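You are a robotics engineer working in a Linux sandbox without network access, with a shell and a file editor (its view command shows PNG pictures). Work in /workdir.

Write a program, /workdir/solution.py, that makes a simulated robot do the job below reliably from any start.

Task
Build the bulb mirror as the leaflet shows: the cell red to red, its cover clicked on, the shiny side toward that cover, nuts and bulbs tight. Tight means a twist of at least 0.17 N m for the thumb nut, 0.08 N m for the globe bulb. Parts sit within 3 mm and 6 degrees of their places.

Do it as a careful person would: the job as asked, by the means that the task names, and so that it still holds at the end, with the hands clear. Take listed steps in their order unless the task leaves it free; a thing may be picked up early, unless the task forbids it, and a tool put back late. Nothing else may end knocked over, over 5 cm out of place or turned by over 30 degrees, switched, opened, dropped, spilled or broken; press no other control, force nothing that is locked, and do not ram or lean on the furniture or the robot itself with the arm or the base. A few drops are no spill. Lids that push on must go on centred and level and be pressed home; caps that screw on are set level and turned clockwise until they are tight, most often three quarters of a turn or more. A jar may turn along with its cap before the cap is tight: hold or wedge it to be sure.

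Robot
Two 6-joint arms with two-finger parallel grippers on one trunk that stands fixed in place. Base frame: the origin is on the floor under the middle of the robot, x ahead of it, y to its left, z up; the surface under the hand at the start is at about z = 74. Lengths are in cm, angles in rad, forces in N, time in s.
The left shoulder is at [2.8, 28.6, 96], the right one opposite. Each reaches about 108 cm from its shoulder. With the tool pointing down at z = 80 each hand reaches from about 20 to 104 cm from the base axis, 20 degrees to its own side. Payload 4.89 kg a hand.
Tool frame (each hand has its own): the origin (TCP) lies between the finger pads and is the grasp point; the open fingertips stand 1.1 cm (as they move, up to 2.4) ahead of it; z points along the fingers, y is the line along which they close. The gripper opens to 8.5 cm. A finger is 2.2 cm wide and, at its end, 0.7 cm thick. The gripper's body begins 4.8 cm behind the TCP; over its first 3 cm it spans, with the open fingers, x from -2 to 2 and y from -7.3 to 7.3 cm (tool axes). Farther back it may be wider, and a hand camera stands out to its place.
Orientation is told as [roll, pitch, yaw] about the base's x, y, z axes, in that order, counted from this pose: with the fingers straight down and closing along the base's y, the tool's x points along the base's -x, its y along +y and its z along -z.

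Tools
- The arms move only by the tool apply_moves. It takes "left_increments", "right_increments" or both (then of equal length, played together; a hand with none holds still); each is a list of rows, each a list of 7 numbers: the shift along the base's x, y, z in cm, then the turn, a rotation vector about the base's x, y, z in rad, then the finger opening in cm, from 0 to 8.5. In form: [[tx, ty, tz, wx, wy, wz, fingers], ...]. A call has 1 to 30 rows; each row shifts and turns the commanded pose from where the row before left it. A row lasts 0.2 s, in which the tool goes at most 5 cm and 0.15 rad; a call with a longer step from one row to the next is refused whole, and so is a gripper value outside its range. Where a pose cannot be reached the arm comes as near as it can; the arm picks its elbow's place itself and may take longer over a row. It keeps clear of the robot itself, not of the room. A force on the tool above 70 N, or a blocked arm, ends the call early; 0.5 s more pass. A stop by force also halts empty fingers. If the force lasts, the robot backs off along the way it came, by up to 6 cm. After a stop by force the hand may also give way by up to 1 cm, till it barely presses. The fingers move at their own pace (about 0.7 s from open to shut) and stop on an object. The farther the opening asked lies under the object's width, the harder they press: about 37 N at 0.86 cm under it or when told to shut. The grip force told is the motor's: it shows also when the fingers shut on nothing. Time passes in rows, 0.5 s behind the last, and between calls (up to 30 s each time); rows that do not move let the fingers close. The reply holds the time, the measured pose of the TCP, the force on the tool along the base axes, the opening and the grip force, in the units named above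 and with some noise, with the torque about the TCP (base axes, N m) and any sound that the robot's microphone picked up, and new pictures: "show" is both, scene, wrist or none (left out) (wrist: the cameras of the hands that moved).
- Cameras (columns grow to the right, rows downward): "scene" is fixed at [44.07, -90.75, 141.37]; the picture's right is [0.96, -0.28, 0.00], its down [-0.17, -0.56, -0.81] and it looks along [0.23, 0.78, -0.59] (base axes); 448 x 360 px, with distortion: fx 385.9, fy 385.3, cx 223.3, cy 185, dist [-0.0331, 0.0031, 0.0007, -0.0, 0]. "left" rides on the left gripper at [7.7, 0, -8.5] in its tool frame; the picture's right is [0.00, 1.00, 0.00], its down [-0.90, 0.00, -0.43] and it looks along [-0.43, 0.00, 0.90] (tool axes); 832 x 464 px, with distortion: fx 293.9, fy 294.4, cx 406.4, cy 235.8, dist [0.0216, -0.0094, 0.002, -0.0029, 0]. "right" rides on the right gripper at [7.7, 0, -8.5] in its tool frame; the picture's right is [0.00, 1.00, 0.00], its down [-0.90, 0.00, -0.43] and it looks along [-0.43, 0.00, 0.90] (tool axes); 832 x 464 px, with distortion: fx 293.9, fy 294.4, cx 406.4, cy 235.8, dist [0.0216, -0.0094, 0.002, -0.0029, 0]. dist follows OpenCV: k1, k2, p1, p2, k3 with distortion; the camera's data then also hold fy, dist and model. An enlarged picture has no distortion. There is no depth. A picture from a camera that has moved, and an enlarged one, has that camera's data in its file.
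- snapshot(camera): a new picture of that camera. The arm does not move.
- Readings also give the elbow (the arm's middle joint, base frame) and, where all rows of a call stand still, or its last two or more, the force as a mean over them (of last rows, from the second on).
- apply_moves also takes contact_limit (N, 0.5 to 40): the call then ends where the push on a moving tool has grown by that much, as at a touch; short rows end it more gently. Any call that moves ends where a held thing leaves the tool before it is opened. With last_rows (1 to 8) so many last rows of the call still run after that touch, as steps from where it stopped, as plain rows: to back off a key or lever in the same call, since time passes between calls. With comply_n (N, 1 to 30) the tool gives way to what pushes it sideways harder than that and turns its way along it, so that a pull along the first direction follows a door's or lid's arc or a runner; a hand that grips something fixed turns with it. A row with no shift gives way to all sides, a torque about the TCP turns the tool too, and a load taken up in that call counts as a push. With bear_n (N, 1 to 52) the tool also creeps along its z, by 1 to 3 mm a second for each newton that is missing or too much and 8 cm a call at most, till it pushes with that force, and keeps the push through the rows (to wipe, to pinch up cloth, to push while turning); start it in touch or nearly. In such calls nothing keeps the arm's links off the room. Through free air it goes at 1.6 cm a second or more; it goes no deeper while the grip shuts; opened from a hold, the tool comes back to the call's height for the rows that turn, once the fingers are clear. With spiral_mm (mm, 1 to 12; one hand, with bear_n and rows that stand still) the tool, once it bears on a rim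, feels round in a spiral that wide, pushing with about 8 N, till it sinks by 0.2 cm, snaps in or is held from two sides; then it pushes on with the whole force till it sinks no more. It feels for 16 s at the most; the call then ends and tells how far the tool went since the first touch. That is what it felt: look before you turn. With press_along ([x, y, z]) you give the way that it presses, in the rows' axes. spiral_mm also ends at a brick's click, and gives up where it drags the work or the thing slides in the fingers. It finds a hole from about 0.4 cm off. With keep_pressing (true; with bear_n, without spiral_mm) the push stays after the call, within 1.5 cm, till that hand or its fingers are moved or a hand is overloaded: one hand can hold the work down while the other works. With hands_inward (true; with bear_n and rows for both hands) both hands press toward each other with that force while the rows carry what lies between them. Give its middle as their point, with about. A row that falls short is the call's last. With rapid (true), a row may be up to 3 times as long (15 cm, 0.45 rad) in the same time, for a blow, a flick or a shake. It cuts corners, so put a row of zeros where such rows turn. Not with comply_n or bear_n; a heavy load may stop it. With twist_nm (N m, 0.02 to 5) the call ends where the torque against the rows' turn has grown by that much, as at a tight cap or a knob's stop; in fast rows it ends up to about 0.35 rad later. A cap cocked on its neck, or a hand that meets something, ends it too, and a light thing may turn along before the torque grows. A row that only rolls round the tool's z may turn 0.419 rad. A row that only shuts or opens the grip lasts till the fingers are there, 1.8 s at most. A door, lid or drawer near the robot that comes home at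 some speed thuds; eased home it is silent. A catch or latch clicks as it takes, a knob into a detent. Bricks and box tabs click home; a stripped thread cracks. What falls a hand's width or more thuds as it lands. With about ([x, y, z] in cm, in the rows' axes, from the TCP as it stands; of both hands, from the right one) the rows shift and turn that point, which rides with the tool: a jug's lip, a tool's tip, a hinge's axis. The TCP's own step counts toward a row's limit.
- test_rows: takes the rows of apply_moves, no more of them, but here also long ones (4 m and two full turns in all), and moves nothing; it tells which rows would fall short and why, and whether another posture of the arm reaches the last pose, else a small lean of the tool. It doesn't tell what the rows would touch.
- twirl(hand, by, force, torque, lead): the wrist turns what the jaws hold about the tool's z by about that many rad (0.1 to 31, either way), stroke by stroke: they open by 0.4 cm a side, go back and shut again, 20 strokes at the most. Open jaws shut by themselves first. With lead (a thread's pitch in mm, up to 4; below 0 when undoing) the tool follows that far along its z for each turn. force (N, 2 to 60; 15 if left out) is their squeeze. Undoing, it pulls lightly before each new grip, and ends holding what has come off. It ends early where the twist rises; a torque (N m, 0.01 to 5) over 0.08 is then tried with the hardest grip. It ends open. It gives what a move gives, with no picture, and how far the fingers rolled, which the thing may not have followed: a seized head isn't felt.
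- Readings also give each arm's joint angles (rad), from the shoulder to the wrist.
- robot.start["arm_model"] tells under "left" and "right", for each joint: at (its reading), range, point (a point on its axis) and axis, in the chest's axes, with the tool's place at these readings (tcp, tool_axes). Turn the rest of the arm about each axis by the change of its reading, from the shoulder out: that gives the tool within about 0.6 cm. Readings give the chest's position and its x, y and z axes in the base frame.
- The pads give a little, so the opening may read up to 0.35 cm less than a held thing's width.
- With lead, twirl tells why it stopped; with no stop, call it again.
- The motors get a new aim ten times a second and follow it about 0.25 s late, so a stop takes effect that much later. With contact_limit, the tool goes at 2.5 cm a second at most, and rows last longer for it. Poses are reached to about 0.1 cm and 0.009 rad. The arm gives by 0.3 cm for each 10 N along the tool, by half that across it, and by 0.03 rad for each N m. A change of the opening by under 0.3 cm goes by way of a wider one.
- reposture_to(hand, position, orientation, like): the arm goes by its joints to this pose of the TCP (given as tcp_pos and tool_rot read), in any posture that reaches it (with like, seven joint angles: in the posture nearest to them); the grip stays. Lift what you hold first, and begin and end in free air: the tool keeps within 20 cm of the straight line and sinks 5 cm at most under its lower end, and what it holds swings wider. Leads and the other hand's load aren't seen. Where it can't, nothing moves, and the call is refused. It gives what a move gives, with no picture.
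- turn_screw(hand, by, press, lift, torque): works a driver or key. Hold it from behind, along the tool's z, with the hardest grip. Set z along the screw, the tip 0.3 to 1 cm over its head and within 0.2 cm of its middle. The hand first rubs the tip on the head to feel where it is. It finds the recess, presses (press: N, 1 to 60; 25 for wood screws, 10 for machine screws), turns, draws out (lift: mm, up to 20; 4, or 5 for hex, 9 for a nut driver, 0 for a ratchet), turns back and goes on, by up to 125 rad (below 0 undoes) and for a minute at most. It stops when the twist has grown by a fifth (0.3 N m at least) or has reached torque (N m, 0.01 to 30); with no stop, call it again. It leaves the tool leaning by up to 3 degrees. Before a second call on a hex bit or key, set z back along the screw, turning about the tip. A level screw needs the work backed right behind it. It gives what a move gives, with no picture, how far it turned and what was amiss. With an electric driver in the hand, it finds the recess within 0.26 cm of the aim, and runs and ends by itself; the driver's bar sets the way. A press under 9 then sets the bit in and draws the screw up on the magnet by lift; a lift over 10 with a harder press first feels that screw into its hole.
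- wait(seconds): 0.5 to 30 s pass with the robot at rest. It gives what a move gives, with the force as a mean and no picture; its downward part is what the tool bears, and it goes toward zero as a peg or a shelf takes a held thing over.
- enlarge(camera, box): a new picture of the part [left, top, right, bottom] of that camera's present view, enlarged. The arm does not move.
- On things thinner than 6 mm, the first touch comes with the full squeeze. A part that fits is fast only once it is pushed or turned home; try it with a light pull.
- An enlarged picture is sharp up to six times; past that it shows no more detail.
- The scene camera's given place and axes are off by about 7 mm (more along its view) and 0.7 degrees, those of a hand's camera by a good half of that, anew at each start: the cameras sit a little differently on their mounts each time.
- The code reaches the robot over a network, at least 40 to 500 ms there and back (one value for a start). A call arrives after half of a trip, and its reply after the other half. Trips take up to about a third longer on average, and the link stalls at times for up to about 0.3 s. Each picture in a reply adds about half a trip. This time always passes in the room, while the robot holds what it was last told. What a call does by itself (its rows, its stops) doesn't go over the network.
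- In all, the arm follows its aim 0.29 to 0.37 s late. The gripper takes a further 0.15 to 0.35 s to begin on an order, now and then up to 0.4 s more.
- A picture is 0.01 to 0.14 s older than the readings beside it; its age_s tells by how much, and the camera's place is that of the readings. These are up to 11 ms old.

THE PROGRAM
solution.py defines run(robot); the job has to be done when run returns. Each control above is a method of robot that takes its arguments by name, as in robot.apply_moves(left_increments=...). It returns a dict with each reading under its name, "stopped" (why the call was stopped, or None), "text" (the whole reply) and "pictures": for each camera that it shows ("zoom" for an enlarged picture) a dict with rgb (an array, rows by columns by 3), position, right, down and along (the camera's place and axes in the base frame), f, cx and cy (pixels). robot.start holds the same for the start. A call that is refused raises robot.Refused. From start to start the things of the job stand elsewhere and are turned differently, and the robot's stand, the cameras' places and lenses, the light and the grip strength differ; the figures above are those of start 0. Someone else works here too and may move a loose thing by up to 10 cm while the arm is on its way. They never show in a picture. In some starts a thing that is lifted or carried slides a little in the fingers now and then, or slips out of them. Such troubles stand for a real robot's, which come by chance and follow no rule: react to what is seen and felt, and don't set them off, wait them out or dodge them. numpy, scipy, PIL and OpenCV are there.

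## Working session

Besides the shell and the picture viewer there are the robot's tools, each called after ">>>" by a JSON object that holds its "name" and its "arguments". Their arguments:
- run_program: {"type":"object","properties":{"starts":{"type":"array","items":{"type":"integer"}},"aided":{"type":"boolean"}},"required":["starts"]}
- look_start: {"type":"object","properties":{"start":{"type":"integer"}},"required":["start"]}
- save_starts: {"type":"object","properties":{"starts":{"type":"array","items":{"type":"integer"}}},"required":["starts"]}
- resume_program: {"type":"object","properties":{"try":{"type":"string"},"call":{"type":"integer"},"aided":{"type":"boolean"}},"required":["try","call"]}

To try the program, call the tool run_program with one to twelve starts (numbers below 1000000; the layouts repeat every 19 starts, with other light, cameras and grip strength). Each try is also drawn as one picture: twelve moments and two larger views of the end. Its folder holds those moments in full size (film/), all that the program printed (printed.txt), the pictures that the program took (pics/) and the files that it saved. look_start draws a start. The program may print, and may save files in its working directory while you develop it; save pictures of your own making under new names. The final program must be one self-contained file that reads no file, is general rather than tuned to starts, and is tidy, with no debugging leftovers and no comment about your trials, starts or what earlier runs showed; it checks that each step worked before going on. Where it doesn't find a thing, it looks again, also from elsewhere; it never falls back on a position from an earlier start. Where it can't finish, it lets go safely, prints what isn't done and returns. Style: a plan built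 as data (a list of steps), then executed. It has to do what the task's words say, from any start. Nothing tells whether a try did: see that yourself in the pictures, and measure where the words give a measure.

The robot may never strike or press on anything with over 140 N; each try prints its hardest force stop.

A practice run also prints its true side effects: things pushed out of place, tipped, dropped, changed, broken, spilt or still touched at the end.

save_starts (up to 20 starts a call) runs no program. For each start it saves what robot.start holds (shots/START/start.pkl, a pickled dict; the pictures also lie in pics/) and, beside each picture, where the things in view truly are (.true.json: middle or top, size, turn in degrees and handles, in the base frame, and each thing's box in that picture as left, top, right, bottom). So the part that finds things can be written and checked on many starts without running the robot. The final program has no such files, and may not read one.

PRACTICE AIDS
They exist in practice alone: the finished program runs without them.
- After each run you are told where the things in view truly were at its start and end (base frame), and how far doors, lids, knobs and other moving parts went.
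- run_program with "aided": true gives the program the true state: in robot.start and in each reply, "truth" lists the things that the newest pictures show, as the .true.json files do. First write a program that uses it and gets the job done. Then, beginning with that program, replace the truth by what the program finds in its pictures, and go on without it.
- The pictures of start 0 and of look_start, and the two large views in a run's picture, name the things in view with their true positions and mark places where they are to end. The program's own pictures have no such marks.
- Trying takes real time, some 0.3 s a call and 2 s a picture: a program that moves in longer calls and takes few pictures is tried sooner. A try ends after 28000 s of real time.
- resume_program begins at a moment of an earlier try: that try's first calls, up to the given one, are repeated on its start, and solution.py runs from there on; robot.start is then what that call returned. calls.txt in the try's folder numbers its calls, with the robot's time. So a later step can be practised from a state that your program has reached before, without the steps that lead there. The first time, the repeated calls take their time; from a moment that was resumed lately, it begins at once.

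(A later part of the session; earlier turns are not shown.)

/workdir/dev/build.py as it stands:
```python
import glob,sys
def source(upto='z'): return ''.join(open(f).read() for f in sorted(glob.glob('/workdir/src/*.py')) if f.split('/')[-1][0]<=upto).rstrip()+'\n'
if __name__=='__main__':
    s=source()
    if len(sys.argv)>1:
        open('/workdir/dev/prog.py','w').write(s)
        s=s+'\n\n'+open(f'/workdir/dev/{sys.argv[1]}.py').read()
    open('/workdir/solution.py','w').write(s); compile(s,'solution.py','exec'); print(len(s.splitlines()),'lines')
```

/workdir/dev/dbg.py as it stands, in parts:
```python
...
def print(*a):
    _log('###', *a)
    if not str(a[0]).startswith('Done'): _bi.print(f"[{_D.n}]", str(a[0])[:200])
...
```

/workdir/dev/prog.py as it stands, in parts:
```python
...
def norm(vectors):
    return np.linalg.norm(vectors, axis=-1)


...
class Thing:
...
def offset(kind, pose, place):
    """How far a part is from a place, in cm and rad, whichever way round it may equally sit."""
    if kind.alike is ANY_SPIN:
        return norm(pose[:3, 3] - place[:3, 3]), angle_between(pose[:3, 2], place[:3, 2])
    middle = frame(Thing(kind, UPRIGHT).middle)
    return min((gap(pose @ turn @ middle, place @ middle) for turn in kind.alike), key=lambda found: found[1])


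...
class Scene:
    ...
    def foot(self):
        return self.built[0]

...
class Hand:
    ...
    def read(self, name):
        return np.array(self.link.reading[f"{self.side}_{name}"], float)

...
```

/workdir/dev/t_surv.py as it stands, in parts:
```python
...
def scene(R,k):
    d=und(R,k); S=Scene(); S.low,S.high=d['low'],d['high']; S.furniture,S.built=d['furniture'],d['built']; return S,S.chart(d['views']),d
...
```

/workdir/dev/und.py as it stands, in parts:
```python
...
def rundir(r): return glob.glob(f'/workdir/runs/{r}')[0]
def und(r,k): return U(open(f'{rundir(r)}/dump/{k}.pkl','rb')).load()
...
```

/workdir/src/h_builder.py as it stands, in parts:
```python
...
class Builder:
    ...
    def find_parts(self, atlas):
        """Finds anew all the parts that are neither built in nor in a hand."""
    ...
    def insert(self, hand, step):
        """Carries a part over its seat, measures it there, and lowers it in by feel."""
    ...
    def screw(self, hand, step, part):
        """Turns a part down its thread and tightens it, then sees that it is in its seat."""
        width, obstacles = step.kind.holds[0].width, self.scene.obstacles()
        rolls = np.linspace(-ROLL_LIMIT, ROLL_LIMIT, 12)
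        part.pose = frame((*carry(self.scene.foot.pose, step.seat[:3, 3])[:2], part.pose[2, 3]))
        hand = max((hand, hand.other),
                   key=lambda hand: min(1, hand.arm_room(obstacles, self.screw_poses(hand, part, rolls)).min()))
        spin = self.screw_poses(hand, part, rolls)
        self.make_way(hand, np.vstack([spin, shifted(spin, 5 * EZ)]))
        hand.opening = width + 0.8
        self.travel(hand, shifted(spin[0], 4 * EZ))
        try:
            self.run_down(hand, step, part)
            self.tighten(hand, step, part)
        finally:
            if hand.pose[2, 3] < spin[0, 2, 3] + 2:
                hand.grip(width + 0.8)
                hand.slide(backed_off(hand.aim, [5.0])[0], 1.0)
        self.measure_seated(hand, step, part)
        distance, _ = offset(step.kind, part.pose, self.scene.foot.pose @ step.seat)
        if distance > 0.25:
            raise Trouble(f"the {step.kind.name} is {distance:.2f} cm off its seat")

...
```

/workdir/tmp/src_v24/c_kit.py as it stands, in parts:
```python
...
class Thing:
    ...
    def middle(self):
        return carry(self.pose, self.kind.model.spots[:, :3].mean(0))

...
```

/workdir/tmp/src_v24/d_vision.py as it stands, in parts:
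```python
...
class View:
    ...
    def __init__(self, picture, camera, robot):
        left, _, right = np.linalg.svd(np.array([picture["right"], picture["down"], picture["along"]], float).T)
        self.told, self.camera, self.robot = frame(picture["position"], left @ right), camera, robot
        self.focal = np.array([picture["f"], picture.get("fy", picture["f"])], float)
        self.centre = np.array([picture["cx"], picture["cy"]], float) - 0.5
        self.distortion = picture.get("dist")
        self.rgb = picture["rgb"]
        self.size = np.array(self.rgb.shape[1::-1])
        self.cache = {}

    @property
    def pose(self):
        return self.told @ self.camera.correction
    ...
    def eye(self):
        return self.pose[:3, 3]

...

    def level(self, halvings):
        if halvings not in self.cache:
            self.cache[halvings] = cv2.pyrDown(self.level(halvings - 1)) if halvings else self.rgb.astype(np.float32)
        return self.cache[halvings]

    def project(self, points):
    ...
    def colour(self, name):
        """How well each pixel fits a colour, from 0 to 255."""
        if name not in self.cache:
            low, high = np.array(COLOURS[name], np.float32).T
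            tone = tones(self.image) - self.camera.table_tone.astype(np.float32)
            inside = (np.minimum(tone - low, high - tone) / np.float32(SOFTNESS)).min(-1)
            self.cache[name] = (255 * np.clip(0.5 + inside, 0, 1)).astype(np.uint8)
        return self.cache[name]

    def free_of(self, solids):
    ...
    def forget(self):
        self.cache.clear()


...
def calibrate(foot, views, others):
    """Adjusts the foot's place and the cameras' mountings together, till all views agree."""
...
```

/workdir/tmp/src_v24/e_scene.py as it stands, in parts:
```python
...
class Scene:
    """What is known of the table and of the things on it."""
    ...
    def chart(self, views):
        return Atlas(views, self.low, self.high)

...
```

```bash
cd /workdir; export OMP_NUM_THREADS=1 OPENBLAS_NUM_THREADS=1; python - <<'E'
def sub(p,a,b):
    s=open(p).read(); assert s.count(a)==1,(a,s.count(a)); open(p,'w').write(s.replace(a,b))
sub('src/h_builder.py',"""        distance, _ = offset(step.kind, part.pose, self.scene.foot.pose @ step.seat)
        if distance > 0.25:
""","""        distance = norm(part.middle - Thing(step.kind, self.scene.foot.pose @ step.seat).middle)
        if distance > 0.3:
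""")
sub('src/d_vision.py',"""    def level(self, halvings):
        if halvings not in self.cache:
            self.cache[halvings] = cv2.pyrDown(self.level(halvings - 1)) if halvings else self.rgb.astype(np.float32)
        return self.cache[halvings]
""","""    @lru_cache(maxsize=10)
    def level(self, halvings):
        return cv2.pyrDown(self.level(halvings - 1)) if halvings else self.rgb.astype(np.float32)
""")
sub('src/d_vision.py',"""        self.cache = {}

    @property
    def pose""","""        self.colours = {}

    @property
    def pose""")
sub('src/d_vision.py',"""        if name not in self.cache:
""","""        if name not in self.colours:
""")
sub('src/d_vision.py',"""            self.cache[name] = (255 * np.clip(0.5 + inside, 0, 1)).astype(np.uint8)
        return self.cache[name]
""","""            self.colours[name] = (255 * np.clip(0.5 + inside, 0, 1)).astype(np.uint8)
        return self.colours[name]
""")
sub('src/d_vision.py',"        self.cache.clear()\n","        self.colours.clear()\n")
E
grep -n "cache" src/*.py; grep -n "\.cache\|'cache'\|cache=" dev/*.py | grep -v prog.py | grep -v cur.py | head; python dev/build.py; python - <<'E'
import sys; sys.path.insert(0,'/workdir')
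import solution as s, numpy as np
for k in (s.NUT,s.BULB): print(k.name, s.Thing(k,np.eye(4)).middle)
E
cat dev/t_cal.py | head -40; sed -n 1,40p dev/und.py
```

```text
src/_head.py:8:from functools import lru_cache
src/b_models.py:66:    @lru_cache(maxsize=None)
src/b_models.py:159:@lru_cache(maxsize=None)
src/d_vision.py:66:    @lru_cache(maxsize=10)
src/f_arms.py:70:@lru_cache(maxsize=None)
src/g_planning.py:83:@lru_cache(maxsize=None)
dev/t_bulb.py:6:    w=copy.copy(v); w.cache={}; w.rgb=cv2.imread(f'{rundir(R)}/dump/v{n}.png')[...,::-1]; w.size=np.array(w.rgb.shape[1::-1])
dev/und.py:14:        v.rgb=cv2.imread(v.file)[...,::-1]; v.size=np.array(v.rgb.shape[1::-1]); v.cache={}; v.side=p[9]; return v
2249 lines
nut [-8.32667268e-17  0.00000000e+00  8.00000000e-01]
bulb [-5.55111512e-17 -3.70074342e-17  2.38400000e+00]
from und import *
import re
cv2.setNumThreads(1)
def old_cal(foot, views, others, reaches):
    cameras = list({id(view.camera): view.camera for view in views}.values())
    for reach in reaches:
        pivot = frame(foot.pose[:3, 3])
        measured = [measure_edges(view, [foot], others, reach) if reach<1.5 else lock(foot,view,others) for view in views]
        slopes = [np.hstack([edges.slopes(pivot)] + [-edges.slopes(view.pose) * (view.camera is camera) for camera in cameras])
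                  for view, edges in zip(views, measured)]
        so_far = np.concatenate([np.zeros(6)] + [np.r_[c.correction[:3, 3], rotvec(c.correction)] for c in cameras])
        spread = np.concatenate([ON_TABLE * [1, 1, 0.01, 0.01, 0.01, 1]] + [MOUNTING] * len(cameras))
        step = robust_step(measured, slopes, spread, so_far, reach).reshape(-1, 6)
        foot.pose = pivot @ twist(step[0]) @ inverse(pivot) @ foot.pose
        for camera, change in zip(cameras, step[1:]):
            camera.correction = camera.correction @ twist(change)
ADRIFT=np.array([.6,.6,.5,.01,.01,.015])
def lock(foot,view,others):
    result = fit([foot], [view], others, frame(foot.middle), ADRIFT, 1.0, 8)
    edges = measure_edges(view, moved([foot], result.change), others, 0.1)
    edges.found &= result.edges > 0.7
    edges.miss += ((edges.points - carry(inverse(result.change), edges.points)) * edges.out).sum(1)
    return edges
def case(R,k1,k2,seed,amp,mode):
    a,b=und(R,k1),und(R,k2); rng=np.random.default_rng(seed)
    cams={s:Camera(np.eye(4),v.camera.table_tone) for v in a['views'] for s in [v.side]}; dl={s:twist(rng.normal(size=6)*amp*np.array([.25,.25,.4,.006,.006,.006])) for s in ('left','right')}
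    for v in a['views']+b['views']: v.camera=cams[v.side]; v.told=v.told@dl[v.side]
    F=a['things'][0]
    if amp: F.pose=fit([F],a['views'],a['others'],F.pose,ON_TABLE,.9).change@F.pose
    t0=time.process_time()
    if mode=='cur':
        calibrate(F,a['views'],a['others']); p=F.pose; calibrate(F,b['views'],b['others'])
    else:
        old_cal(F,a['views'],a['others'],{'old':(1,.7,.5,.3,.2),'new':(2,.3,.2),'new2':(2,.3,.2)}[mode]); p=F.pose
        old_cal(F,b['views'],b['others'],{'old':(.7,.5,.3,.2,.12,.08,.08),'new':(.7,.5,.3,.2,.12,.08,.08),'new2':(2,.3,.2,.12,.08,.08)}[mode])
    return gap(p,F.pose)[0],min(np.nan_to_num(np.divide(*edge_tally([F],[v],b['others'])),nan=1) for v in b['views']),time.process_time()-t0
if __name__=='__main__':
  np.seterr(all='ignore')
  for R in sys.argv[4:]:
    ks=re.findall(r'CAL(\d+)',open(f'{rundir(R)}/log.txt').read())
"load dumps of a run with the current source"
from lib import *
import cur
KINDS={k.name:k for k in vars(cur).values() if isinstance(k,Kind)}
class U(pickle.Unpickler):
    def persistent_load(s,p):
        c=s.__dict__.setdefault('c',{})
        if p[0]=='kind': return KINDS[p[1]]
        if p[0]=='hold': return Hold(*p[1:])
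        if p[0]=='thing': return c.setdefault(p[1],Thing(KINDS[p[2]],p[3]))
        if p[0]=='solids': o=Solids([]); vars(o).update(p[1]); return o
        if p[0]=='fit': return Fit(**p[1])
        v=View.__new__(View); v.file,v.told=p[1:3]; v.camera=c.setdefault(p[9],Camera(p[3],p[4])); v.focal,v.centre,v.distortion=p[5:8]; v.robot=Solids([]); vars(v.robot).update(p[8])
        v.rgb=cv2.imread(v.file)[...,::-1]; v.size=np.array(v.rgb.shape[1::-1]); v.cache={}; v.side=p[9]; return v
def rundir(r): return glob.glob(f'/workdir/runs/{r}')[0]
def und(r,k): return U(open(f'{rundir(r)}/dump/{k}.pkl','rb')).load()
def draw(view,things,others):
    im=np.ascontiguousarray(view.rgb[...,::-1]).copy(); e=measure_edges(view,things,others,.1)
    for u,ok in zip(view.project(e.points),e.matched): cv2.circle(im,tuple(int(a) for a in np.round(u*8)),12,(0,255,0) if ok else (0,0,255),-1,cv2.LINE_AA,3)
    h,w=im.shape[:2]; k=min(464/h,832/w); im=cv2.resize(im,None,fx=k,fy=k,interpolation=cv2.INTER_AREA); return np.pad(im,((0,464-im.shape[0]),(0,832-im.shape[1]),(0,0)))
if __name__=='__main__':
    ims=[]
    for k in sys.argv[2:]:
        d=und(sys.argv[1],k); T=moved(d['things'],d['result'].change) if 'result' in d else d['things']
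        ims+=[draw(v,T,d['others']) for v in (d['views'][-2:] if 'result' in d else d['views'])]
    sheet(ims,'/workdir/tmp/a.png',2 if len(ims)<7 else 3,832 if len(ims)<7 else 600)
```

```bash
cd /workdir; export OMP_NUM_THREADS=1 OPENBLAS_NUM_THREADS=1; sed -i 's/v\.cache={}/v.cache={}; v.colours={}/' dev/und.py; cat dev/lib.py | head -12; cat > dev/t_mem.py <<'E'
from und import *
import re,resource
cv2.setNumThreads(1)
R='029_start105'; log=open(f'{rundir(R)}/log.txt').read()
k=re.findall(r'SURVEY(\d+)',log)[0]; d=und(R,k); t0=time.process_time()
S=Scene(); S.low,S.high=d['low'],d['high']; S.furniture,S.built=d['furniture'],d['built']
b=Builder.__new__(Builder); b.scene=S; b.hands=[]; b.missing=d['missing']; b.find_parts(S.chart(d['views']))
print('parts',time.process_time()-t0,resource.getrusage(0).ru_maxrss//1024,[ (t.kind.name,t.middle.round(2).tolist()) for t in S.loose][:3]); t0=time.process_time()
c=und(R,re.findall(r'CAL(\d+)',log)[1]); calibrate(c['things'][0],c['views'],c['others'])
print('cal',len(c['views']),time.process_time()-t0,resource.getrusage(0).ru_maxrss//1024,c['things'][0].pose[:3,3])
E
cd dev; python t_mem.py; cd ..; mv src tmp/src_new; cp -r tmp/src_v24 src; cd dev; python t_mem.py; cd ..; rm -rf src; mv tmp/src_new src; grep -c "self.colours" src/d_vision.py
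```

```text
import sys,json,pickle,time,glob,os; sys.path.insert(0,'/workdir/dev')
import build; open(f'/workdir/tmp/cur{os.getpid()}','w').write(build.source()); os.replace(f'/workdir/tmp/cur{os.getpid()}','/workdir/tmp/cur.py'); sys.path.insert(0,'/workdir/tmp')
from cur import *
np.set_printoptions(precision=2,suppress=True,linewidth=200)
def truth(s):
    T={}
    for c in ['scene','left','right']:
        for t in json.load(open(f'/workdir/shots/{s%19}/pics/000_{c}.true.json'))['things']: T[(t['name'],tuple(t['centre']))]=t
    return list(T.values())
MOUNT0=frame([7.68,0,-8.48],np.array([[0,1,0],[-.9023,0,-.4311],[-.4311,0,.9023]]).T)
def mkview(pic,cam,w=8.5):
    v=View(pic,cam,None); v.robot=Solids([(gripper_model(w),v.told@inverse(MOUNT0))]); return v
parts 11.133169073 223 [('cover', [60.52, -8.93, 75.39]), ('panel', [68.81, 28.75, 81.0]), ('post', [61.2, 35.34, 80.0])]
cal 19 1.8829673730000014 223 [55.37  2.96 74.  ]
parts 11.628779790000001 223 [('cover', [60.52, -8.93, 75.39]), ('panel', [68.81, 28.75, 81.0]), ('post', [61.2, 35.34, 80.0])]
cal 19 1.8671312139999987 268 [55.37  2.96 74.  ]
5
```

```bash
cd /workdir; python dev/build.py; rm -rf tmp/src_v25; cp -r src tmp/src_v25; cp solution.py tmp/solution_v25_clean.py; : > tmp/mem.txt
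```

```text
2249 lines
```

>>> {"name": "run_program", "arguments": {"starts": [98,99,100,101,102,115,122,123,125,127,129,133]}}

```text
start 98: the program ran to its end; ended at 1191 s after 655 calls; force stops 0; side effects: none; picture: runs/031_start98/film.png
truly, at the start (base frame, cm): mirror foot middle [56.1, -10.3, 82.2], turned 94.0 degrees; grooved post middle [52.0, 28.8, 80.0], turned 172.0 degrees; grooved post middle [50.2, 14.9, 80.0], turned 172.0 degrees; mirror panel middle [58.4, 20.9, 79.9], turned -98.0 degrees; light bar middle [38.2, 13.5, 76.7], turned 69.0 degrees; battery cell middle [41.9, -30.0, 75.4], turned -90.0 degrees; battery cover middle [45.4, -53.8, 75.2], turned -87.0 degrees; thumb nut middle [58.9, -33.4, 75.1], turned 12.0 degrees; thumb nut middle [39.4, -50.8, 74.6], turned -177.0 degrees; globe bulb middle [31.6, -16.8, 76.2], turned -176.0 degrees; globe bulb middle [78.0, -35.9, 76.2], turned 173.0 degrees; globe bulb middle [64.1, -42.1, 76.2], turned 110.0 degrees; mirror leaflet middle [75.4, -4.9, 87.3], turned -92.0 degrees; bulb tray middle [48.5, -36.0, 75.0], turned -90.0 degrees; frame tray middle [49.3, 22.1, 75.7], turned -98.0 degrees
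truly, at the end (base frame, cm): mirror foot middle [56.1, -10.2, 82.2], turned 94.0 degrees; grooved post middle [54.8, -20.1, 81.7], turned 94.0 degrees; grooved post middle [53.4, -0.5, 81.7], turned -86.0 degrees; mirror panel middle [54.1, -10.3, 81.6], turned 94.0 degrees; light bar middle [54.0, -10.5, 88.8], turned 94.0 degrees; battery cell middle [58.5, -10.1, 77.3], turned 94.0 degrees; battery cover middle [58.5, -10.1, 77.5], turned -86.0 degrees; thumb nut middle [53.4, -0.4, 89.6], turned 21.0 degrees; thumb nut middle [54.8, -20.4, 89.6], turned -166.0 degrees; globe bulb middle [54.0, -10.5, 91.3], turned -172.0 degrees; globe bulb middle [54.4, -15.6, 91.3], turned -135.0 degrees; globe bulb middle [53.6, -5.3, 91.3], turned -166.0 degrees; bulb tray middle [48.6, -36.0, 75.0], turned -90.0 degrees; frame tray middle [49.3, 22.1, 75.7], turned -98.0 degrees
Done: the cell, red end to the red plate.
Done: the cover.
Done: the first post, groove inward.
Done: the second post, groove inward.
Done: the panel, shiny side to the cover.
Done: the light bar.
The nut is tightened to 0.26 N m.
Done: the first nut.
The nut is tightened to 0.25 N m.
Done: the second nut.
The bulb is tightened to 0.15 N m.
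Done: the middle bulb.
The bulb is tightened to 0.12 N m.
Done: the second bulb.
The bulb is tightened to 0.12 N m.
Done: the third bulb.

start 99: the program ran to its end; ended at 1461 s after 677 calls; force stops 0; side effects: none; picture: runs/031_start99/film.png
truly, at the start (base frame, cm): mirror foot middle [61.2, 1.8, 82.2], turned -93.0 degrees; grooved post middle [60.1, 35.7, 80.0], turned 176.0 degrees; grooved post middle [59.1, 21.7, 80.0], turned 176.0 degrees; mirror panel middle [67.0, 28.2, 79.9], turned -94.0 degrees; light bar middle [46.7, 21.2, 76.7], turned 59.0 degrees; battery cell middle [51.9, -20.0, 75.4], turned -90.0 degrees; battery cover middle [54.3, -30.3, 75.7], turned 123.0 degrees; thumb nut middle [52.0, -7.0, 74.6], turned 7.0 degrees; thumb nut middle [66.7, -29.6, 75.1], turned 169.0 degrees; globe bulb middle [47.3, 0.9, 76.2], turned -65.0 degrees; globe bulb middle [63.1, -24.2, 76.7], turned -77.0 degrees; globe bulb middle [71.5, -16.2, 76.2], turned 100.0 degrees; frame tray middle [57.8, 28.8, 75.7], turned -94.0 degrees; bulb tray middle [58.5, -26.0, 75.0], turned -90.0 degrees; mirror leaflet middle [85.8, -1.3, 87.3], turned -86.0 degrees
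truly, at the end (base frame, cm): mirror foot middle [61.2, 2.0, 82.2], turned -93.0 degrees; grooved post middle [63.6, 11.7, 81.7], turned -93.0 degrees; grooved post middle [62.8, -7.9, 81.7], turned 87.0 degrees; mirror panel middle [63.3, 2.0, 81.6], turned -92.0 degrees; light bar middle [63.3, 1.9, 88.8], turned 87.0 degrees; battery cell middle [58.8, 2.1, 77.3], turned -92.0 degrees; battery cover middle [58.8, 2.1, 77.5], turned 87.0 degrees; thumb nut middle [62.8, -8.1, 89.6], turned -9.0 degrees; thumb nut middle [63.7, 11.9, 89.6], turned 170.0 degrees; globe bulb middle [63.3, 1.9, 91.3], turned -47.0 degrees; globe bulb middle [63.5, 7.1, 91.3], turned -16.0 degrees; globe bulb middle [63.0, -3.3, 91.3], turned 148.0 degrees; frame tray middle [57.8, 28.8, 75.7], turned -94.0 degrees; bulb tray middle [58.6, -26.0, 75.0], turned -90.0 degrees
Done: the cell, red end to the red plate.
Done: the cover.
Done: the first post, groove inward.
Done: the second post, groove inward.
Done: the panel, shiny side to the cover.
The light bar stopped 0.7 cm short of its seat.
Done: the light bar.
The nut is tightened to 0.25 N m.
Done: the first nut.
The nut is tightened to 0.27 N m.
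Done: the second nut.
The bulb is tightened to 0.13 N m.
Done: the middle bulb.
The bulb is tightened to 0.12 N m.
Done: the second bulb.
The bulb is tightened to 0.15 N m.
Done: the third bulb.

start 100: the program ran to its end; ended at 1606 s after 799 calls; force stops 0; side effects: none; picture: runs/031_start100/film.png
truly, at the start (base frame, cm): mirror foot middle [56.6, 5.8, 82.2], turned -95.0 degrees; grooved post middle [57.3, 41.7, 80.0], turned 176.0 degrees; grooved post middle [56.4, 27.8, 80.0], turned 176.0 degrees; mirror panel middle [64.2, 34.3, 79.9], turned -94.0 degrees; light bar middle [41.8, 28.7, 76.4], turned -65.0 degrees; battery cell middle [46.9, -15.0, 75.4], turned -90.0 degrees; battery cover middle [67.4, -8.4, 75.2], turned -78.0 degrees; thumb nut middle [39.4, -21.5, 74.6], turned 12.0 degrees; thumb nut middle [46.6, 5.6, 74.6], turned 4.0 degrees; globe bulb middle [58.0, -19.6, 76.7], turned 172.0 degrees; globe bulb middle [39.9, -3.9, 76.2], turned -172.0 degrees; globe bulb middle [73.7, -21.0, 76.2], turned -146.0 degrees; frame tray middle [55.1, 34.9, 75.7], turned -94.0 degrees; bulb tray middle [53.5, -21.0, 75.0], turned -90.0 degrees; mirror leaflet middle [81.0, 7.0, 87.3], turned -90.0 degrees
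truly, at the end (base frame, cm): mirror foot middle [56.7, 5.5, 82.2], turned -96.0 degrees; grooved post middle [59.7, 14.9, 81.7], turned -96.0 degrees; grooved post middle [57.8, -4.5, 81.7], turned 82.0 degrees; mirror panel middle [58.8, 5.2, 81.6], turned -96.0 degrees; light bar middle [58.6, 5.2, 88.8], turned -96.0 degrees; battery cover middle [54.3, 5.7, 77.5], turned -96.0 degrees; thumb nut middle [59.7, 15.2, 89.6], turned 27.0 degrees; thumb nut middle [57.7, -4.7, 89.6], turned -39.0 degrees; globe bulb middle [58.1, 0.1, 91.3], turned -144.0 degrees; globe bulb middle [58.6, 5.2, 91.3], turned -176.0 degrees; globe bulb middle [59.2, 10.4, 91.3], turned -103.0 degrees; frame tray middle [55.1, 34.9, 75.7], turned -94.0 degrees; bulb tray middle [53.5, -20.7, 75.0], turned -91.0 degrees
At the cell, red end to the red plate: the cell is not in the fingers any more.
At the cell, red end to the red plate: the fingers did not close on the cell as they should.
At the cell, red end to the red plate: the fingers met something on the way to the cell.
The cell is looked for anew.
At the cell, red end to the red plate: the fingers met something on the way to the cell.
At the cell, red end to the red plate: the fingers met something on the way to the cell.
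The cell is looked for anew.
The cell cannot go in as it lies; it is set down elsewhere first.
Done: the cell, red end to the red plate.
Done: the cover.
Done: the first post, groove inward.
Done: the second post, groove inward.
Done: the panel, shiny side to the cover.
At the light bar: the light bar is not in the fingers any more.
Done: the light bar.
The nut is tightened to 0.24 N m.
Done: the first nut.
The nut is tightened to 0.23 N m.
Done: the second nut.
The bulb is tightened to 0.13 N m.
Done: the middle bulb.
The bulb is tightened to 0.14 N m.
Done: the second bulb.
The bulb is tightened to 0.12 N m.
Done: the third bulb.

start 101: the program ran to its end; ended at 1445 s after 663 calls; force stops 0; side effects: none; picture: runs/031_start101/film.png
truly, at the start (base frame, cm): mirror foot middle [42.5, 5.7, 82.2], turned 174.0 degrees; grooved post middle [48.3, 39.6, 80.0], turned -171.0 degrees; grooved post middle [50.4, 25.8, 80.0], turned -171.0 degrees; mirror panel middle [56.7, 33.8, 79.9], turned -81.0 degrees; light bar middle [41.3, 47.2, 75.6], turned -160.0 degrees; battery cell middle [41.9, -20.0, 75.4], turned -90.0 degrees; battery cover middle [39.7, -30.6, 75.7], turned -89.0 degrees; thumb nut middle [57.9, -4.0, 74.6], turned 174.0 degrees; thumb nut middle [37.4, -5.4, 74.6], turned 174.0 degrees; globe bulb middle [53.1, -13.2, 76.2], turned 54.0 degrees; globe bulb middle [48.6, -27.3, 76.7], turned 64.0 degrees; globe bulb middle [66.5, -41.8, 76.2], turned -144.0 degrees; bulb tray middle [48.5, -26.0, 75.0], turned -90.0 degrees; mirror leaflet middle [75.0, -5.1, 87.3], turned -85.0 degrees; frame tray middle [47.6, 32.4, 75.7], turned -81.0 degrees
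truly, at the end (base frame, cm): mirror foot middle [42.4, 5.4, 82.2], turned 174.0 degrees; grooved post middle [51.9, 2.4, 81.7], turned 173.0 degrees; grooved post middle [32.4, 4.5, 81.7], turned -6.0 degrees; mirror panel middle [42.1, 3.5, 81.6], turned 174.0 degrees; light bar middle [42.2, 3.4, 88.8], turned 174.0 degrees; battery cell middle [42.7, 7.8, 77.3], turned 173.0 degrees; battery cover middle [42.7, 7.8, 77.5], turned -6.0 degrees; thumb nut middle [52.1, 2.3, 89.6], turned 167.0 degrees; thumb nut middle [32.3, 4.5, 89.6], turned 152.0 degrees; globe bulb middle [42.2, 3.4, 91.3], turned 52.0 degrees; globe bulb middle [37.1, 4.0, 91.3], turned 94.0 degrees; globe bulb middle [47.4, 2.8, 91.3], turned -157.0 degrees; frame tray middle [47.7, 32.4, 75.7], turned -81.0 degrees; bulb tray middle [48.5, -26.0, 75.0], turned -90.0 degrees
Done: the cell, red end to the red plate.
Done: the cover.
Done: the first post, groove inward.
Done: the second post, groove inward.
Done: the panel, shiny side to the cover.
Done: the light bar.
The nut is tightened to 0.25 N m.
Done: the first nut.
The nut is tightened to 0.24 N m.
Done: the second nut.
The bulb is tightened to 0.12 N m.
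Done: the middle bulb.
The bulb is tightened to 0.12 N m.
Done: the second bulb.
The bulb is tightened to 0.12 N m.
Done: the third bulb.

start 102: the program ran to its end; ended at 1308 s after 656 calls; force stops 0; side effects: none; picture: runs/031_start102/film.png
truly, at the start (base frame, cm): mirror foot middle [61.3, 14.1, 82.2], turned -58.0 degrees; grooved post middle [71.0, 49.8, 80.0], turned -173.0 degrees; grooved post middle [72.8, 35.9, 80.0], turned -173.0 degrees; mirror panel middle [79.2, 43.8, 79.9], turned -83.0 degrees; light bar middle [73.8, 57.6, 75.6], turned 180.0 degrees; battery cell middle [61.9, -10.0, 75.4], turned -90.0 degrees; battery cover middle [52.7, -11.3, 75.2], turned 65.0 degrees; thumb nut middle [81.6, 13.5, 74.6], turned 56.0 degrees; thumb nut middle [61.2, -26.6, 75.2], turned -149.0 degrees; globe bulb middle [94.0, -18.1, 76.2], turned 3.0 degrees; globe bulb middle [79.2, 7.7, 76.2], turned -61.0 degrees; globe bulb middle [76.0, -31.1, 76.2], turned -2.0 degrees; frame tray middle [70.1, 42.6, 75.7], turned -83.0 degrees; bulb tray middle [68.5, -16.0, 75.0], turned -90.0 degrees; mirror leaflet middle [95.2, 13.2, 87.3], turned -89.0 degrees
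truly, at the end (base frame, cm): mirror foot middle [61.3, 14.1, 82.2], turned -57.0 degrees; grooved post middle [57.7, 23.5, 81.7], turned -57.0 degrees; grooved post middle [68.3, 7.0, 81.7], turned 121.0 degrees; mirror panel middle [63.0, 15.3, 81.6], turned -57.0 degrees; light bar middle [63.1, 15.2, 88.8], turned 123.0 degrees; battery cell middle [59.3, 12.8, 77.3], turned -58.0 degrees; battery cover middle [59.3, 12.8, 77.5], turned 123.0 degrees; thumb nut middle [68.4, 6.8, 89.6], turned 10.0 degrees; thumb nut middle [57.6, 23.6, 89.6], turned -137.0 degrees; globe bulb middle [65.9, 10.8, 91.3], turned -20.0 degrees; globe bulb middle [63.1, 15.2, 91.3], turned -55.0 degrees; globe bulb middle [60.3, 19.6, 91.3], turned 96.0 degrees; frame tray middle [70.1, 42.6, 75.7], turned -83.0 degrees
Done: the cell, red end to the red plate.
Done: the cover.
Done: the first post, groove inward.
Done: the second post, groove inward.
Done: the panel, shiny side to the cover.
Done: the light bar.
The nut is tightened to 0.25 N m.
Done: the first nut.
The nut is tightened to 0.23 N m.
Done: the second nut.
The bulb is tightened to 0.13 N m.
Done: the middle bulb.
The bulb is tightened to 0.11 N m.
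Done: the second bulb.
The bulb is tightened to 0.11 N m.
Done: the third bulb.

start 115: the program ran to its end; ended at 1281 s after 633 calls; force stops 0; side effects: none; picture: runs/031_start115/film.png
truly, at the start (base frame, cm): mirror foot middle [64.8, 2.1, 82.2], turned -154.0 degrees; grooved post middle [71.8, 34.3, 80.0], turned -177.0 degrees; grooved post middle [72.5, 20.3, 80.0], turned -177.0 degrees; mirror panel middle [79.5, 27.6, 79.9], turned -87.0 degrees; light bar middle [59.8, 27.1, 76.7], turned -63.0 degrees; battery cell middle [63.2, -18.2, 75.4], turned -85.0 degrees; battery cover middle [52.6, -22.0, 75.2], turned 111.0 degrees; thumb nut middle [53.6, -36.5, 74.6], turned -124.0 degrees; thumb nut middle [60.4, -26.6, 75.1], turned -99.0 degrees; globe bulb middle [59.7, -36.4, 77.1], turned -20.0 degrees; globe bulb middle [75.2, -13.6, 76.7], turned -4.0 degrees; globe bulb middle [81.6, 0.1, 76.2], turned -92.0 degrees; bulb tray middle [70.3, -23.6, 75.0], turned -85.0 degrees; frame tray middle [70.3, 27.2, 75.7], turned -87.0 degrees
truly, at the end (base frame, cm): mirror foot middle [64.8, 1.9, 82.2], turned -155.0 degrees; grooved post middle [74.5, 4.3, 81.7], turned -155.0 degrees; grooved post middle [56.8, -4.0, 81.7], turned 25.0 degrees; mirror panel middle [65.7, 0.2, 81.6], turned -155.0 degrees; light bar middle [65.7, 0.1, 88.8], turned -155.0 degrees; battery cell middle [63.8, 4.1, 77.4], turned -156.0 degrees; battery cover middle [63.8, 4.1, 77.5], turned -155.0 degrees; thumb nut middle [74.7, 4.3, 89.6], turned -106.0 degrees; thumb nut middle [56.6, -4.1, 89.6], turned -94.0 degrees; globe bulb middle [70.4, 2.3, 91.3], turned 23.0 degrees; globe bulb middle [60.9, -2.1, 91.3], turned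 10.0 degrees; globe bulb middle [65.7, 0.1, 91.3], turned -76.0 degrees; frame tray middle [70.3, 27.2, 75.7], turned -87.0 degrees; bulb tray middle [70.4, -23.6, 75.0], turned -85.0 degrees
Done: the cell, red end to the red plate.
Done: the cover.
Done: the first post, groove inward.
Done: the second post, groove inward.
Done: the panel, shiny side to the cover.
Done: the light bar.
The nut is tightened to 0.26 N m.
Done: the first nut.
The nut is tightened to 0.24 N m.
Done: the second nut.
The bulb is tightened to 0.12 N m.
Done: the middle bulb.
The bulb is tightened to 0.13 N m.
Done: the second bulb.
The bulb is tightened to 0.14 N m.
Done: the third bulb.

start 122: the program ran to its end; ended at 1327 s after 666 calls; force stops 0; side effects: none; picture: runs/031_start122/film.png
truly, at the start (base frame, cm): mirror foot middle [64.8, 0.3, 82.2], turned -75.0 degrees; grooved post middle [60.5, 39.6, 80.0], turned -174.0 degrees; grooved post middle [62.0, 25.6, 80.0], turned -174.0 degrees; mirror panel middle [68.6, 33.4, 79.9], turned -84.0 degrees; light bar middle [52.4, 16.5, 76.4], turned -90.0 degrees; battery cell middle [51.9, -20.0, 75.4], turned -90.0 degrees; battery cover middle [42.6, -33.0, 75.2], turned -95.0 degrees; thumb nut middle [46.1, -7.2, 74.6], turned -2.0 degrees; thumb nut middle [55.3, -42.4, 74.6], turned 40.0 degrees; globe bulb middle [81.5, -34.5, 75.2], turned -96.0 degrees; globe bulb middle [59.8, -27.1, 76.7], turned 5.0 degrees; globe bulb middle [43.2, -23.8, 76.2], turned -32.0 degrees; frame tray middle [59.4, 32.4, 75.7], turned -84.0 degrees; bulb tray middle [58.5, -26.0, 75.0], turned -90.0 degrees; mirror leaflet middle [86.1, 6.7, 87.3], turned -95.0 degrees
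truly, at the end (base frame, cm): mirror foot middle [64.8, 0.3, 82.2], turned -75.0 degrees; grooved post middle [64.3, 10.3, 81.7], turned -75.0 degrees; grooved post middle [69.1, -8.7, 81.7], turned 104.0 degrees; mirror panel middle [66.7, 0.8, 81.6], turned -75.0 degrees; light bar middle [66.8, 0.8, 88.8], turned -75.0 degrees; battery cell middle [62.4, -0.3, 77.3], turned -75.0 degrees; battery cover middle [62.4, -0.3, 77.5], turned -75.0 degrees; thumb nut middle [69.2, -8.9, 89.6], turned 3.0 degrees; thumb nut middle [64.2, 10.5, 89.6], turned 88.0 degrees; globe bulb middle [65.5, 5.8, 91.3], turned 13.0 degrees; globe bulb middle [66.8, 0.8, 91.3], turned 40.0 degrees; globe bulb middle [68.1, -4.3, 91.3], turned -73.0 degrees; frame tray middle [59.4, 32.4, 75.7], turned -84.0 degrees; bulb tray middle [58.6, -26.0, 75.0], turned -90.0 degrees
Done: the cell, red end to the red plate.
Done: the cover.
Done: the first post, groove inward.
Done: the second post, groove inward.
Done: the panel, shiny side to the cover.
Done: the light bar.
The nut is tightened to 0.25 N m.
Done: the first nut.
The nut is tightened to 0.25 N m.
Done: the second nut.
The bulb is tightened to 0.12 N m.
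Done: the middle bulb.
The bulb is tightened to 0.13 N m.
Done: the second bulb.
The bulb is tightened to 0.12 N m.
Done: the third bulb.

start 123: the program ran to its end; ended at 1407 s after 709 calls; force stops 0; side effects: none; picture: runs/031_start123/film.png
truly, at the start (base frame, cm): mirror foot middle [53.7, 3.3, 82.2], turned 159.0 degrees; grooved post middle [62.3, 44.5, 80.0], turned -180.0 degrees; grooved post middle [62.4, 30.5, 80.0], turned -180.0 degrees; mirror panel middle [69.8, 37.6, 79.9], turned -90.0 degrees; light bar middle [61.7, 17.3, 75.6], turned -167.0 degrees; battery cell middle [51.9, -15.0, 75.4], turned -90.0 degrees; battery cover middle [57.8, -23.4, 75.7], turned -30.0 degrees; thumb nut middle [71.2, 9.4, 74.6], turned 34.0 degrees; thumb nut middle [42.9, -22.0, 74.6], turned -151.0 degrees; globe bulb middle [76.1, -21.0, 76.2], turned -87.0 degrees; globe bulb middle [57.1, -30.6, 76.7], turned 23.0 degrees; globe bulb middle [58.6, -38.6, 76.2], turned 176.0 degrees; bulb tray middle [58.5, -21.0, 75.0], turned -90.0 degrees; frame tray middle [60.6, 37.5, 75.7], turned -90.0 degrees; mirror leaflet middle [86.3, 10.9, 87.3], turned -92.0 degrees
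truly, at the end (base frame, cm): mirror foot middle [53.5, 3.3, 82.2], turned 159.0 degrees; grooved post middle [61.9, -2.0, 81.7], turned 159.0 degrees; grooved post middle [43.6, 5.0, 81.7], turned -21.0 degrees; mirror panel middle [52.7, 1.5, 81.6], turned 159.0 degrees; light bar middle [52.8, 1.4, 88.8], turned 159.0 degrees; battery cover middle [54.4, 5.6, 77.5], turned -21.0 degrees; thumb nut middle [62.1, -2.1, 89.6], turned 1.0 degrees; thumb nut middle [43.4, 5.0, 89.6], turned -150.0 degrees; globe bulb middle [48.0, 3.3, 91.3], turned -71.0 degrees; globe bulb middle [52.8, 1.4, 91.3], turned -78.0 degrees; globe bulb middle [57.7, -0.5, 91.3], turned -154.0 degrees; frame tray middle [60.6, 37.5, 75.7], turned -90.0 degrees; bulb tray middle [58.5, -21.0, 75.0], turned -90.0 degrees
Done: the cell, red end to the red plate.
Done: the cover.
Done: the first post, groove inward.
Done: the second post, groove inward.
Done: the panel, shiny side to the cover.
Done: the light bar.
At the first nut: the nut is not in the fingers any more.
The nut is tightened to 0.24 N m.
Done: the first nut.
The nut is tightened to 0.25 N m.
Done: the second nut.
The bulb is looked for anew.
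The bulb is tightened to 0.12 N m.
Done: the middle bulb.
The bulb is tightened to 0.12 N m.
Done: the second bulb.
The bulb is tightened to 0.14 N m.
Done: the third bulb.

start 125: the program ran to its end; ended at 1272 s after 684 calls; force stops 0; side effects: none; picture: runs/031_start125/film.png
truly, at the start (base frame, cm): mirror foot middle [56.2, 1.2, 82.2], turned -92.0 degrees; grooved post middle [52.6, 38.9, 80.0], turned -166.0 degrees; grooved post middle [56.1, 25.3, 80.0], turned -166.0 degrees; mirror panel middle [61.5, 33.9, 79.9], turned -76.0 degrees; light bar middle [43.5, 24.7, 76.7], turned -36.0 degrees; battery cell middle [47.0, -19.0, 75.4], turned -90.0 degrees; battery cover middle [53.5, -32.1, 75.7], turned 5.0 degrees; thumb nut middle [37.6, -13.6, 74.6], turned 153.0 degrees; thumb nut middle [42.9, -22.8, 75.2], turned -179.0 degrees; globe bulb middle [40.4, -7.1, 76.2], turned 134.0 degrees; globe bulb middle [66.1, 7.4, 76.2], turned 92.0 degrees; globe bulb middle [56.1, -26.9, 76.7], turned 156.0 degrees; bulb tray middle [53.7, -25.0, 75.0], turned -90.0 degrees; frame tray middle [52.6, 31.6, 75.7], turned -76.0 degrees; mirror leaflet middle [79.9, -6.4, 87.3], turned -89.0 degrees
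truly, at the end (base frame, cm): mirror foot middle [56.3, 1.0, 82.2], turned -92.0 degrees; grooved post middle [58.7, 10.7, 81.7], turned -92.0 degrees; grooved post middle [58.0, -8.9, 81.7], turned 88.0 degrees; mirror panel middle [58.3, 0.8, 81.6], turned -92.0 degrees; light bar middle [58.4, 0.9, 88.8], turned -92.0 degrees; battery cover middle [53.9, 1.1, 77.5], turned 88.0 degrees; thumb nut middle [58.0, -9.0, 89.6], turned 146.0 degrees; thumb nut middle [58.6, 11.0, 89.6], turned -150.0 degrees; globe bulb middle [58.2, -4.3, 91.3], turned 108.0 degrees; globe bulb middle [58.4, 0.9, 91.3], turned 96.0 degrees; globe bulb middle [58.6, 6.1, 91.3], turned -141.0 degrees; frame tray middle [52.6, 31.6, 75.7], turned -76.0 degrees; bulb tray middle [53.8, -25.0, 75.0], turned -90.0 degrees
Done: the cell, red end to the red plate.
Done: the cover.
Done: the first post, groove inward.
Done: the second post, groove inward.
Done: the panel, shiny side to the cover.
Done: the light bar.
At the first nut: the fingers did not close on the nut as they should.
The nut is tightened to 0.24 N m.
Done: the first nut.
The nut is looked for anew.
The nut is tightened to 0.27 N m.
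Done: the second nut.
The bulb is tightened to 0.12 N m.
Done: the middle bulb.
The bulb is tightened to 0.12 N m.
Done: the second bulb.
The bulb is tightened to 0.12 N m.
Done: the third bulb.

start 127: the program ran to its end; ended at 1377 s after 688 calls; force stops 0; side effects: none; picture: runs/031_start127/film.png
truly, at the start (base frame, cm): mirror foot middle [65.3, 11.1, 82.2], turned 86.0 degrees; grooved post middle [60.7, 49.1, 80.0], turned -174.0 degrees; grooved post middle [62.0, 35.2, 80.0], turned -174.0 degrees; mirror panel middle [68.7, 42.8, 79.9], turned -84.0 degrees; light bar middle [52.2, 20.0, 76.1], turned -100.0 degrees; battery cell middle [52.1, -9.4, 75.4], turned -88.0 degrees; battery cover middle [54.8, -37.3, 75.2], turned 169.0 degrees; thumb nut middle [49.7, 0.9, 74.6], turned -9.0 degrees; thumb nut middle [80.9, -29.4, 74.6], turned -132.0 degrees; globe bulb middle [43.3, -23.9, 76.2], turned -171.0 degrees; globe bulb middle [52.3, -17.4, 76.7], turned 84.0 degrees; globe bulb middle [47.7, -6.6, 75.8], turned -83.0 degrees; bulb tray middle [59.0, -15.1, 75.0], turned -88.0 degrees; frame tray middle [59.5, 42.0, 75.7], turned -84.0 degrees; mirror leaflet middle [85.8, 8.4, 87.3], turned -91.0 degrees
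truly, at the end (base frame, cm): mirror foot middle [65.2, 11.2, 82.2], turned 85.0 degrees; grooved post middle [62.4, 1.6, 81.7], turned 85.0 degrees; grooved post middle [64.0, 21.2, 81.7], turned -93.0 degrees; mirror panel middle [63.3, 11.4, 81.6], turned 85.0 degrees; light bar middle [63.1, 11.3, 88.8], turned -95.0 degrees; battery cover middle [67.6, 11.0, 77.5], turned -95.0 degrees; thumb nut middle [64.0, 21.3, 89.6], turned -20.0 degrees; thumb nut middle [62.4, 1.4, 89.6], turned -117.0 degrees; globe bulb middle [63.5, 16.5, 91.3], turned -125.0 degrees; globe bulb middle [62.7, 6.1, 91.3], turned 121.0 degrees; globe bulb middle [63.1, 11.3, 91.3], turned -39.0 degrees; frame tray middle [59.5, 42.0, 75.7], turned -84.0 degrees; bulb tray middle [59.0, -15.1, 75.0], turned -88.0 degrees
Done: the cell, red end to the red plate.
Done: the cover.
Done: the first post, groove inward.
Done: the second post, groove inward.
Done: the panel, shiny side to the cover.
Done: the light bar.
The nut is tightened to 0.24 N m.
Done: the first nut.
The nut is tightened to 0.24 N m.
Done: the second nut.
The bulb is tightened to 0.13 N m.
Done: the middle bulb.
At the second bulb: the fingers did not close on the bulb as they should.
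The bulb is tightened to 0.12 N m.
Done: the second bulb.
The bulb is looked for anew.
The bulb is tightened to 0.13 N m.
Done: the third bulb.

start 129: the program ran to its end; ended at 1324 s after 662 calls; force stops 0; side effects: none; picture: runs/031_start129/film.png
truly, at the start (base frame, cm): mirror foot middle [49.5, -6.2, 82.2], turned -174.0 degrees; grooved post middle [49.0, 27.6, 80.0], turned -163.0 degrees; grooved post middle [53.1, 14.2, 80.0], turned -163.0 degrees; mirror panel middle [58.1, 23.1, 79.9], turned -73.0 degrees; light bar middle [40.8, 12.8, 76.4], turned -83.0 degrees; battery cell middle [41.9, -30.0, 75.4], turned -90.0 degrees; battery cover middle [56.0, -43.6, 75.7], turned -87.0 degrees; thumb nut middle [36.9, -19.3, 74.6], turned 127.0 degrees; thumb nut middle [64.2, -52.0, 74.6], turned 120.0 degrees; globe bulb middle [47.7, -18.0, 76.2], turned -133.0 degrees; globe bulb middle [65.4, -38.2, 76.2], turned 91.0 degrees; globe bulb middle [34.4, -30.4, 76.2], turned -58.0 degrees; bulb tray middle [48.5, -36.0, 75.0], turned -90.0 degrees; mirror leaflet middle [76.0, -8.0, 87.3], turned -90.0 degrees; frame tray middle [49.3, 20.4, 75.7], turned -73.0 degrees
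truly, at the end (base frame, cm): mirror foot middle [49.5, -6.3, 82.2], turned -174.0 degrees; grooved post middle [59.5, -7.3, 81.7], turned -174.0 degrees; grooved post middle [40.0, -9.3, 81.7], turned 6.0 degrees; mirror panel middle [49.8, -8.4, 81.6], turned -174.0 degrees; light bar middle [49.7, -8.3, 88.8], turned -174.0 degrees; battery cell middle [49.3, -3.9, 77.3], turned -174.0 degrees; battery cover middle [49.3, -3.9, 77.5], turned 6.0 degrees; thumb nut middle [39.8, -9.3, 89.6], turned 109.0 degrees; thumb nut middle [59.7, -7.2, 89.6], turned 128.0 degrees; globe bulb middle [49.7, -8.3, 91.3], turned -125.0 degrees; globe bulb middle [54.9, -7.7, 91.3], turned 132.0 degrees; globe bulb middle [44.6, -8.8, 91.3], turned -17.0 degrees; bulb tray middle [48.5, -36.0, 75.0], turned -90.0 degrees; frame tray middle [49.3, 20.4, 75.7], turned -73.0 degrees
Done: the cell, red end to the red plate.
Done: the cover.
Done: the first post, groove inward.
Done: the second post, groove inward.
Done: the panel, shiny side to the cover.
Done: the light bar.
The nut is tightened to 0.25 N m.
Done: the first nut.
The nut is tightened to 0.27 N m.
Done: the second nut.
The bulb is tightened to 0.12 N m.
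Done: the middle bulb.
The bulb is tightened to 0.12 N m.
Done: the second bulb.
The bulb is tightened to 0.12 N m.
Done: the third bulb.

start 133: the program ran to its end; ended at 1346 s after 658 calls; force stops 0; side effects: none; picture: runs/031_start133/film.png
truly, at the start (base frame, cm): mirror foot middle [78.2, -7.2, 82.2], turned -81.0 degrees; grooved post middle [70.4, 29.6, 80.0], turned 176.0 degrees; grooved post middle [69.4, 15.6, 80.0], turned 176.0 degrees; mirror panel middle [77.3, 22.0, 79.9], turned -94.0 degrees; light bar middle [73.8, 38.4, 76.0], turned 7.0 degrees; battery cell middle [61.9, -30.0, 75.4], turned -90.0 degrees; battery cover middle [67.3, -42.9, 75.7], turned 64.0 degrees; thumb nut middle [83.5, -23.7, 74.6], turned -27.0 degrees; thumb nut middle [53.7, -39.6, 74.6], turned -7.0 degrees; globe bulb middle [62.1, -3.0, 76.2], turned -156.0 degrees; globe bulb middle [63.2, -15.2, 76.2], turned -21.0 degrees; globe bulb middle [78.5, -54.1, 76.2], turned 57.0 degrees; bulb tray middle [68.5, -36.0, 75.0], turned -90.0 degrees; frame tray middle [68.1, 22.7, 75.7], turned -94.0 degrees
truly, at the end (base frame, cm): mirror foot middle [78.1, -7.2, 82.2], turned -82.0 degrees; grooved post middle [78.7, 2.8, 81.7], turned -82.0 degrees; grooved post middle [81.5, -16.5, 81.7], turned 98.0 degrees; mirror panel middle [80.1, -6.9, 81.6], turned -82.0 degrees; light bar middle [80.1, -6.9, 88.8], turned -82.0 degrees; battery cell middle [75.7, -7.5, 77.3], turned -82.0 degrees; battery cover middle [75.7, -7.5, 77.5], turned 98.0 degrees; thumb nut middle [81.5, -16.8, 89.6], turned -82.0 degrees; thumb nut middle [78.7, 3.0, 89.6], turned 7.0 degrees; globe bulb middle [80.1, -6.9, 91.3], turned -156.0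 degrees; globe bulb middle [80.9, -12.0, 91.3], turned 39.0 degrees; globe bulb middle [79.4, -1.7, 91.3], turned 147.0 degrees; bulb tray middle [68.5, -36.0, 75.0], turned -90.0 degrees; frame tray middle [68.1, 22.7, 75.7], turned -94.0 degrees
Done: the cell, red end to the red plate.
Done: the cover.
Done: the first post, groove inward.
Done: the second post, groove inward.
Done: the panel, shiny side to the cover.
Done: the light bar.
The nut is tightened to 0.26 N m.
Done: the first nut.
The nut is tightened to 0.25 N m.
Done: the second nut.
The bulb is tightened to 0.14 N m.
Done: the middle bulb.
The bulb is tightened to 0.13 N m.
Done: the second bulb.
The bulb is tightened to 0.12 N m.
Done: the third bulb.
```

```bash
cd /workdir; cmp solution.py tmp/solution_v25_clean.py && cmp solution.py runs/031_start100/solution.py && echo same; sort -k3 -n tmp/mem.txt | tr -d '\000' | grep avail | head -2; for s in 100 123 125 127; do echo $s $(ls runs/031_start$s/film) ; done; ls runs/031_start100/pics | grep png | sed -n 25,110p | tr '\n' ' '
```

```text
same
16:27:41 avail 790 : 303 291 283 266 266 265 265 263 261 258 258 258 
16:27:29 avail 791 : 303 291 283 266 266 265 265 263 261 258 258 258 
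100 00_0s.png 01_53s.png 02_104s.png 03_184s.png 04_269s.png 05_391s.png 06_541s.png 07_751s.png 08_980s.png 09_1212s.png 10_1416s.png 11_1606s.png
123 00_0s.png 01_53s.png 02_107s.png 03_156s.png 04_229s.png 05_321s.png 06_494s.png 07_688s.png 08_901s.png 09_1055s.png 10_1234s.png 11_1407s.png
125 00_0s.png 01_61s.png 02_111s.png 03_142s.png 04_213s.png 05_297s.png 06_416s.png 07_580s.png 08_803s.png 09_942s.png 10_1102s.png 11_1272s.png
127 00_0s.png 01_50s.png 02_100s.png 03_171s.png 04_240s.png 05_336s.png 06_473s.png 07_650s.png 08_853s.png 09_1053s.png 10_1238s.png 11_1377s.png
048_zoom.png 049_zoom.png 051_zoom.png 052_zoom.png 055_zoom.png 056_zoom.png 059_zoom.png 063_zoom.png 075_left.png 079_right.png 081_left.png 083_right.png 086_right.png 088_left.png 090_right.png 093_left.png 097_zoom.png 101_zoom.png 111_zoom.png 113_zoom.png 119_left.png 123_right.png 125_left.png 127_right.png 129_right.png 131_left.png 134_right.png 136_left.png 139_zoom.png 141_zoom.png 148_zoom.png 152_zoom.png 160_left.png 163_right.png 165_left.png 167_right.png 170_right.png 172_left.png 174_right.png 176_left.png 179_zoom.png 181_zoom.png 189_zoom.png 191_zoom.png 204_zoom.png 208_zoom.png 215_zoom.png 217_zoom.png 220_zoom.png 221_zoom.png 222_zoom.png 237_zoom.png 239_zoom.png 242_zoom.png 245_zoom.png 253_zoom.png 254_zoom.png 256_zoom.png 257_zoom.png 258_zoom.png 268_zoom.png 269_zoom.png 270_zoom.png 272_zoom.png 274_zoom.png 283_zoom.png 286_zoom.png 288_zoom.png 289_zoom.png 290_zoom.png 291_zoom.png 302_zoom.png 303_zoom.png 306_zoom.png 307_zoom.png 310_zoom.png 312_zoom.png 319_zoom.png 321_zoom.png 323_zoom.png 324_zoom.png 325_zoom.png 327_zoom.png 336_zoom.png 337_zoom.png 339_zoom.png 
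```

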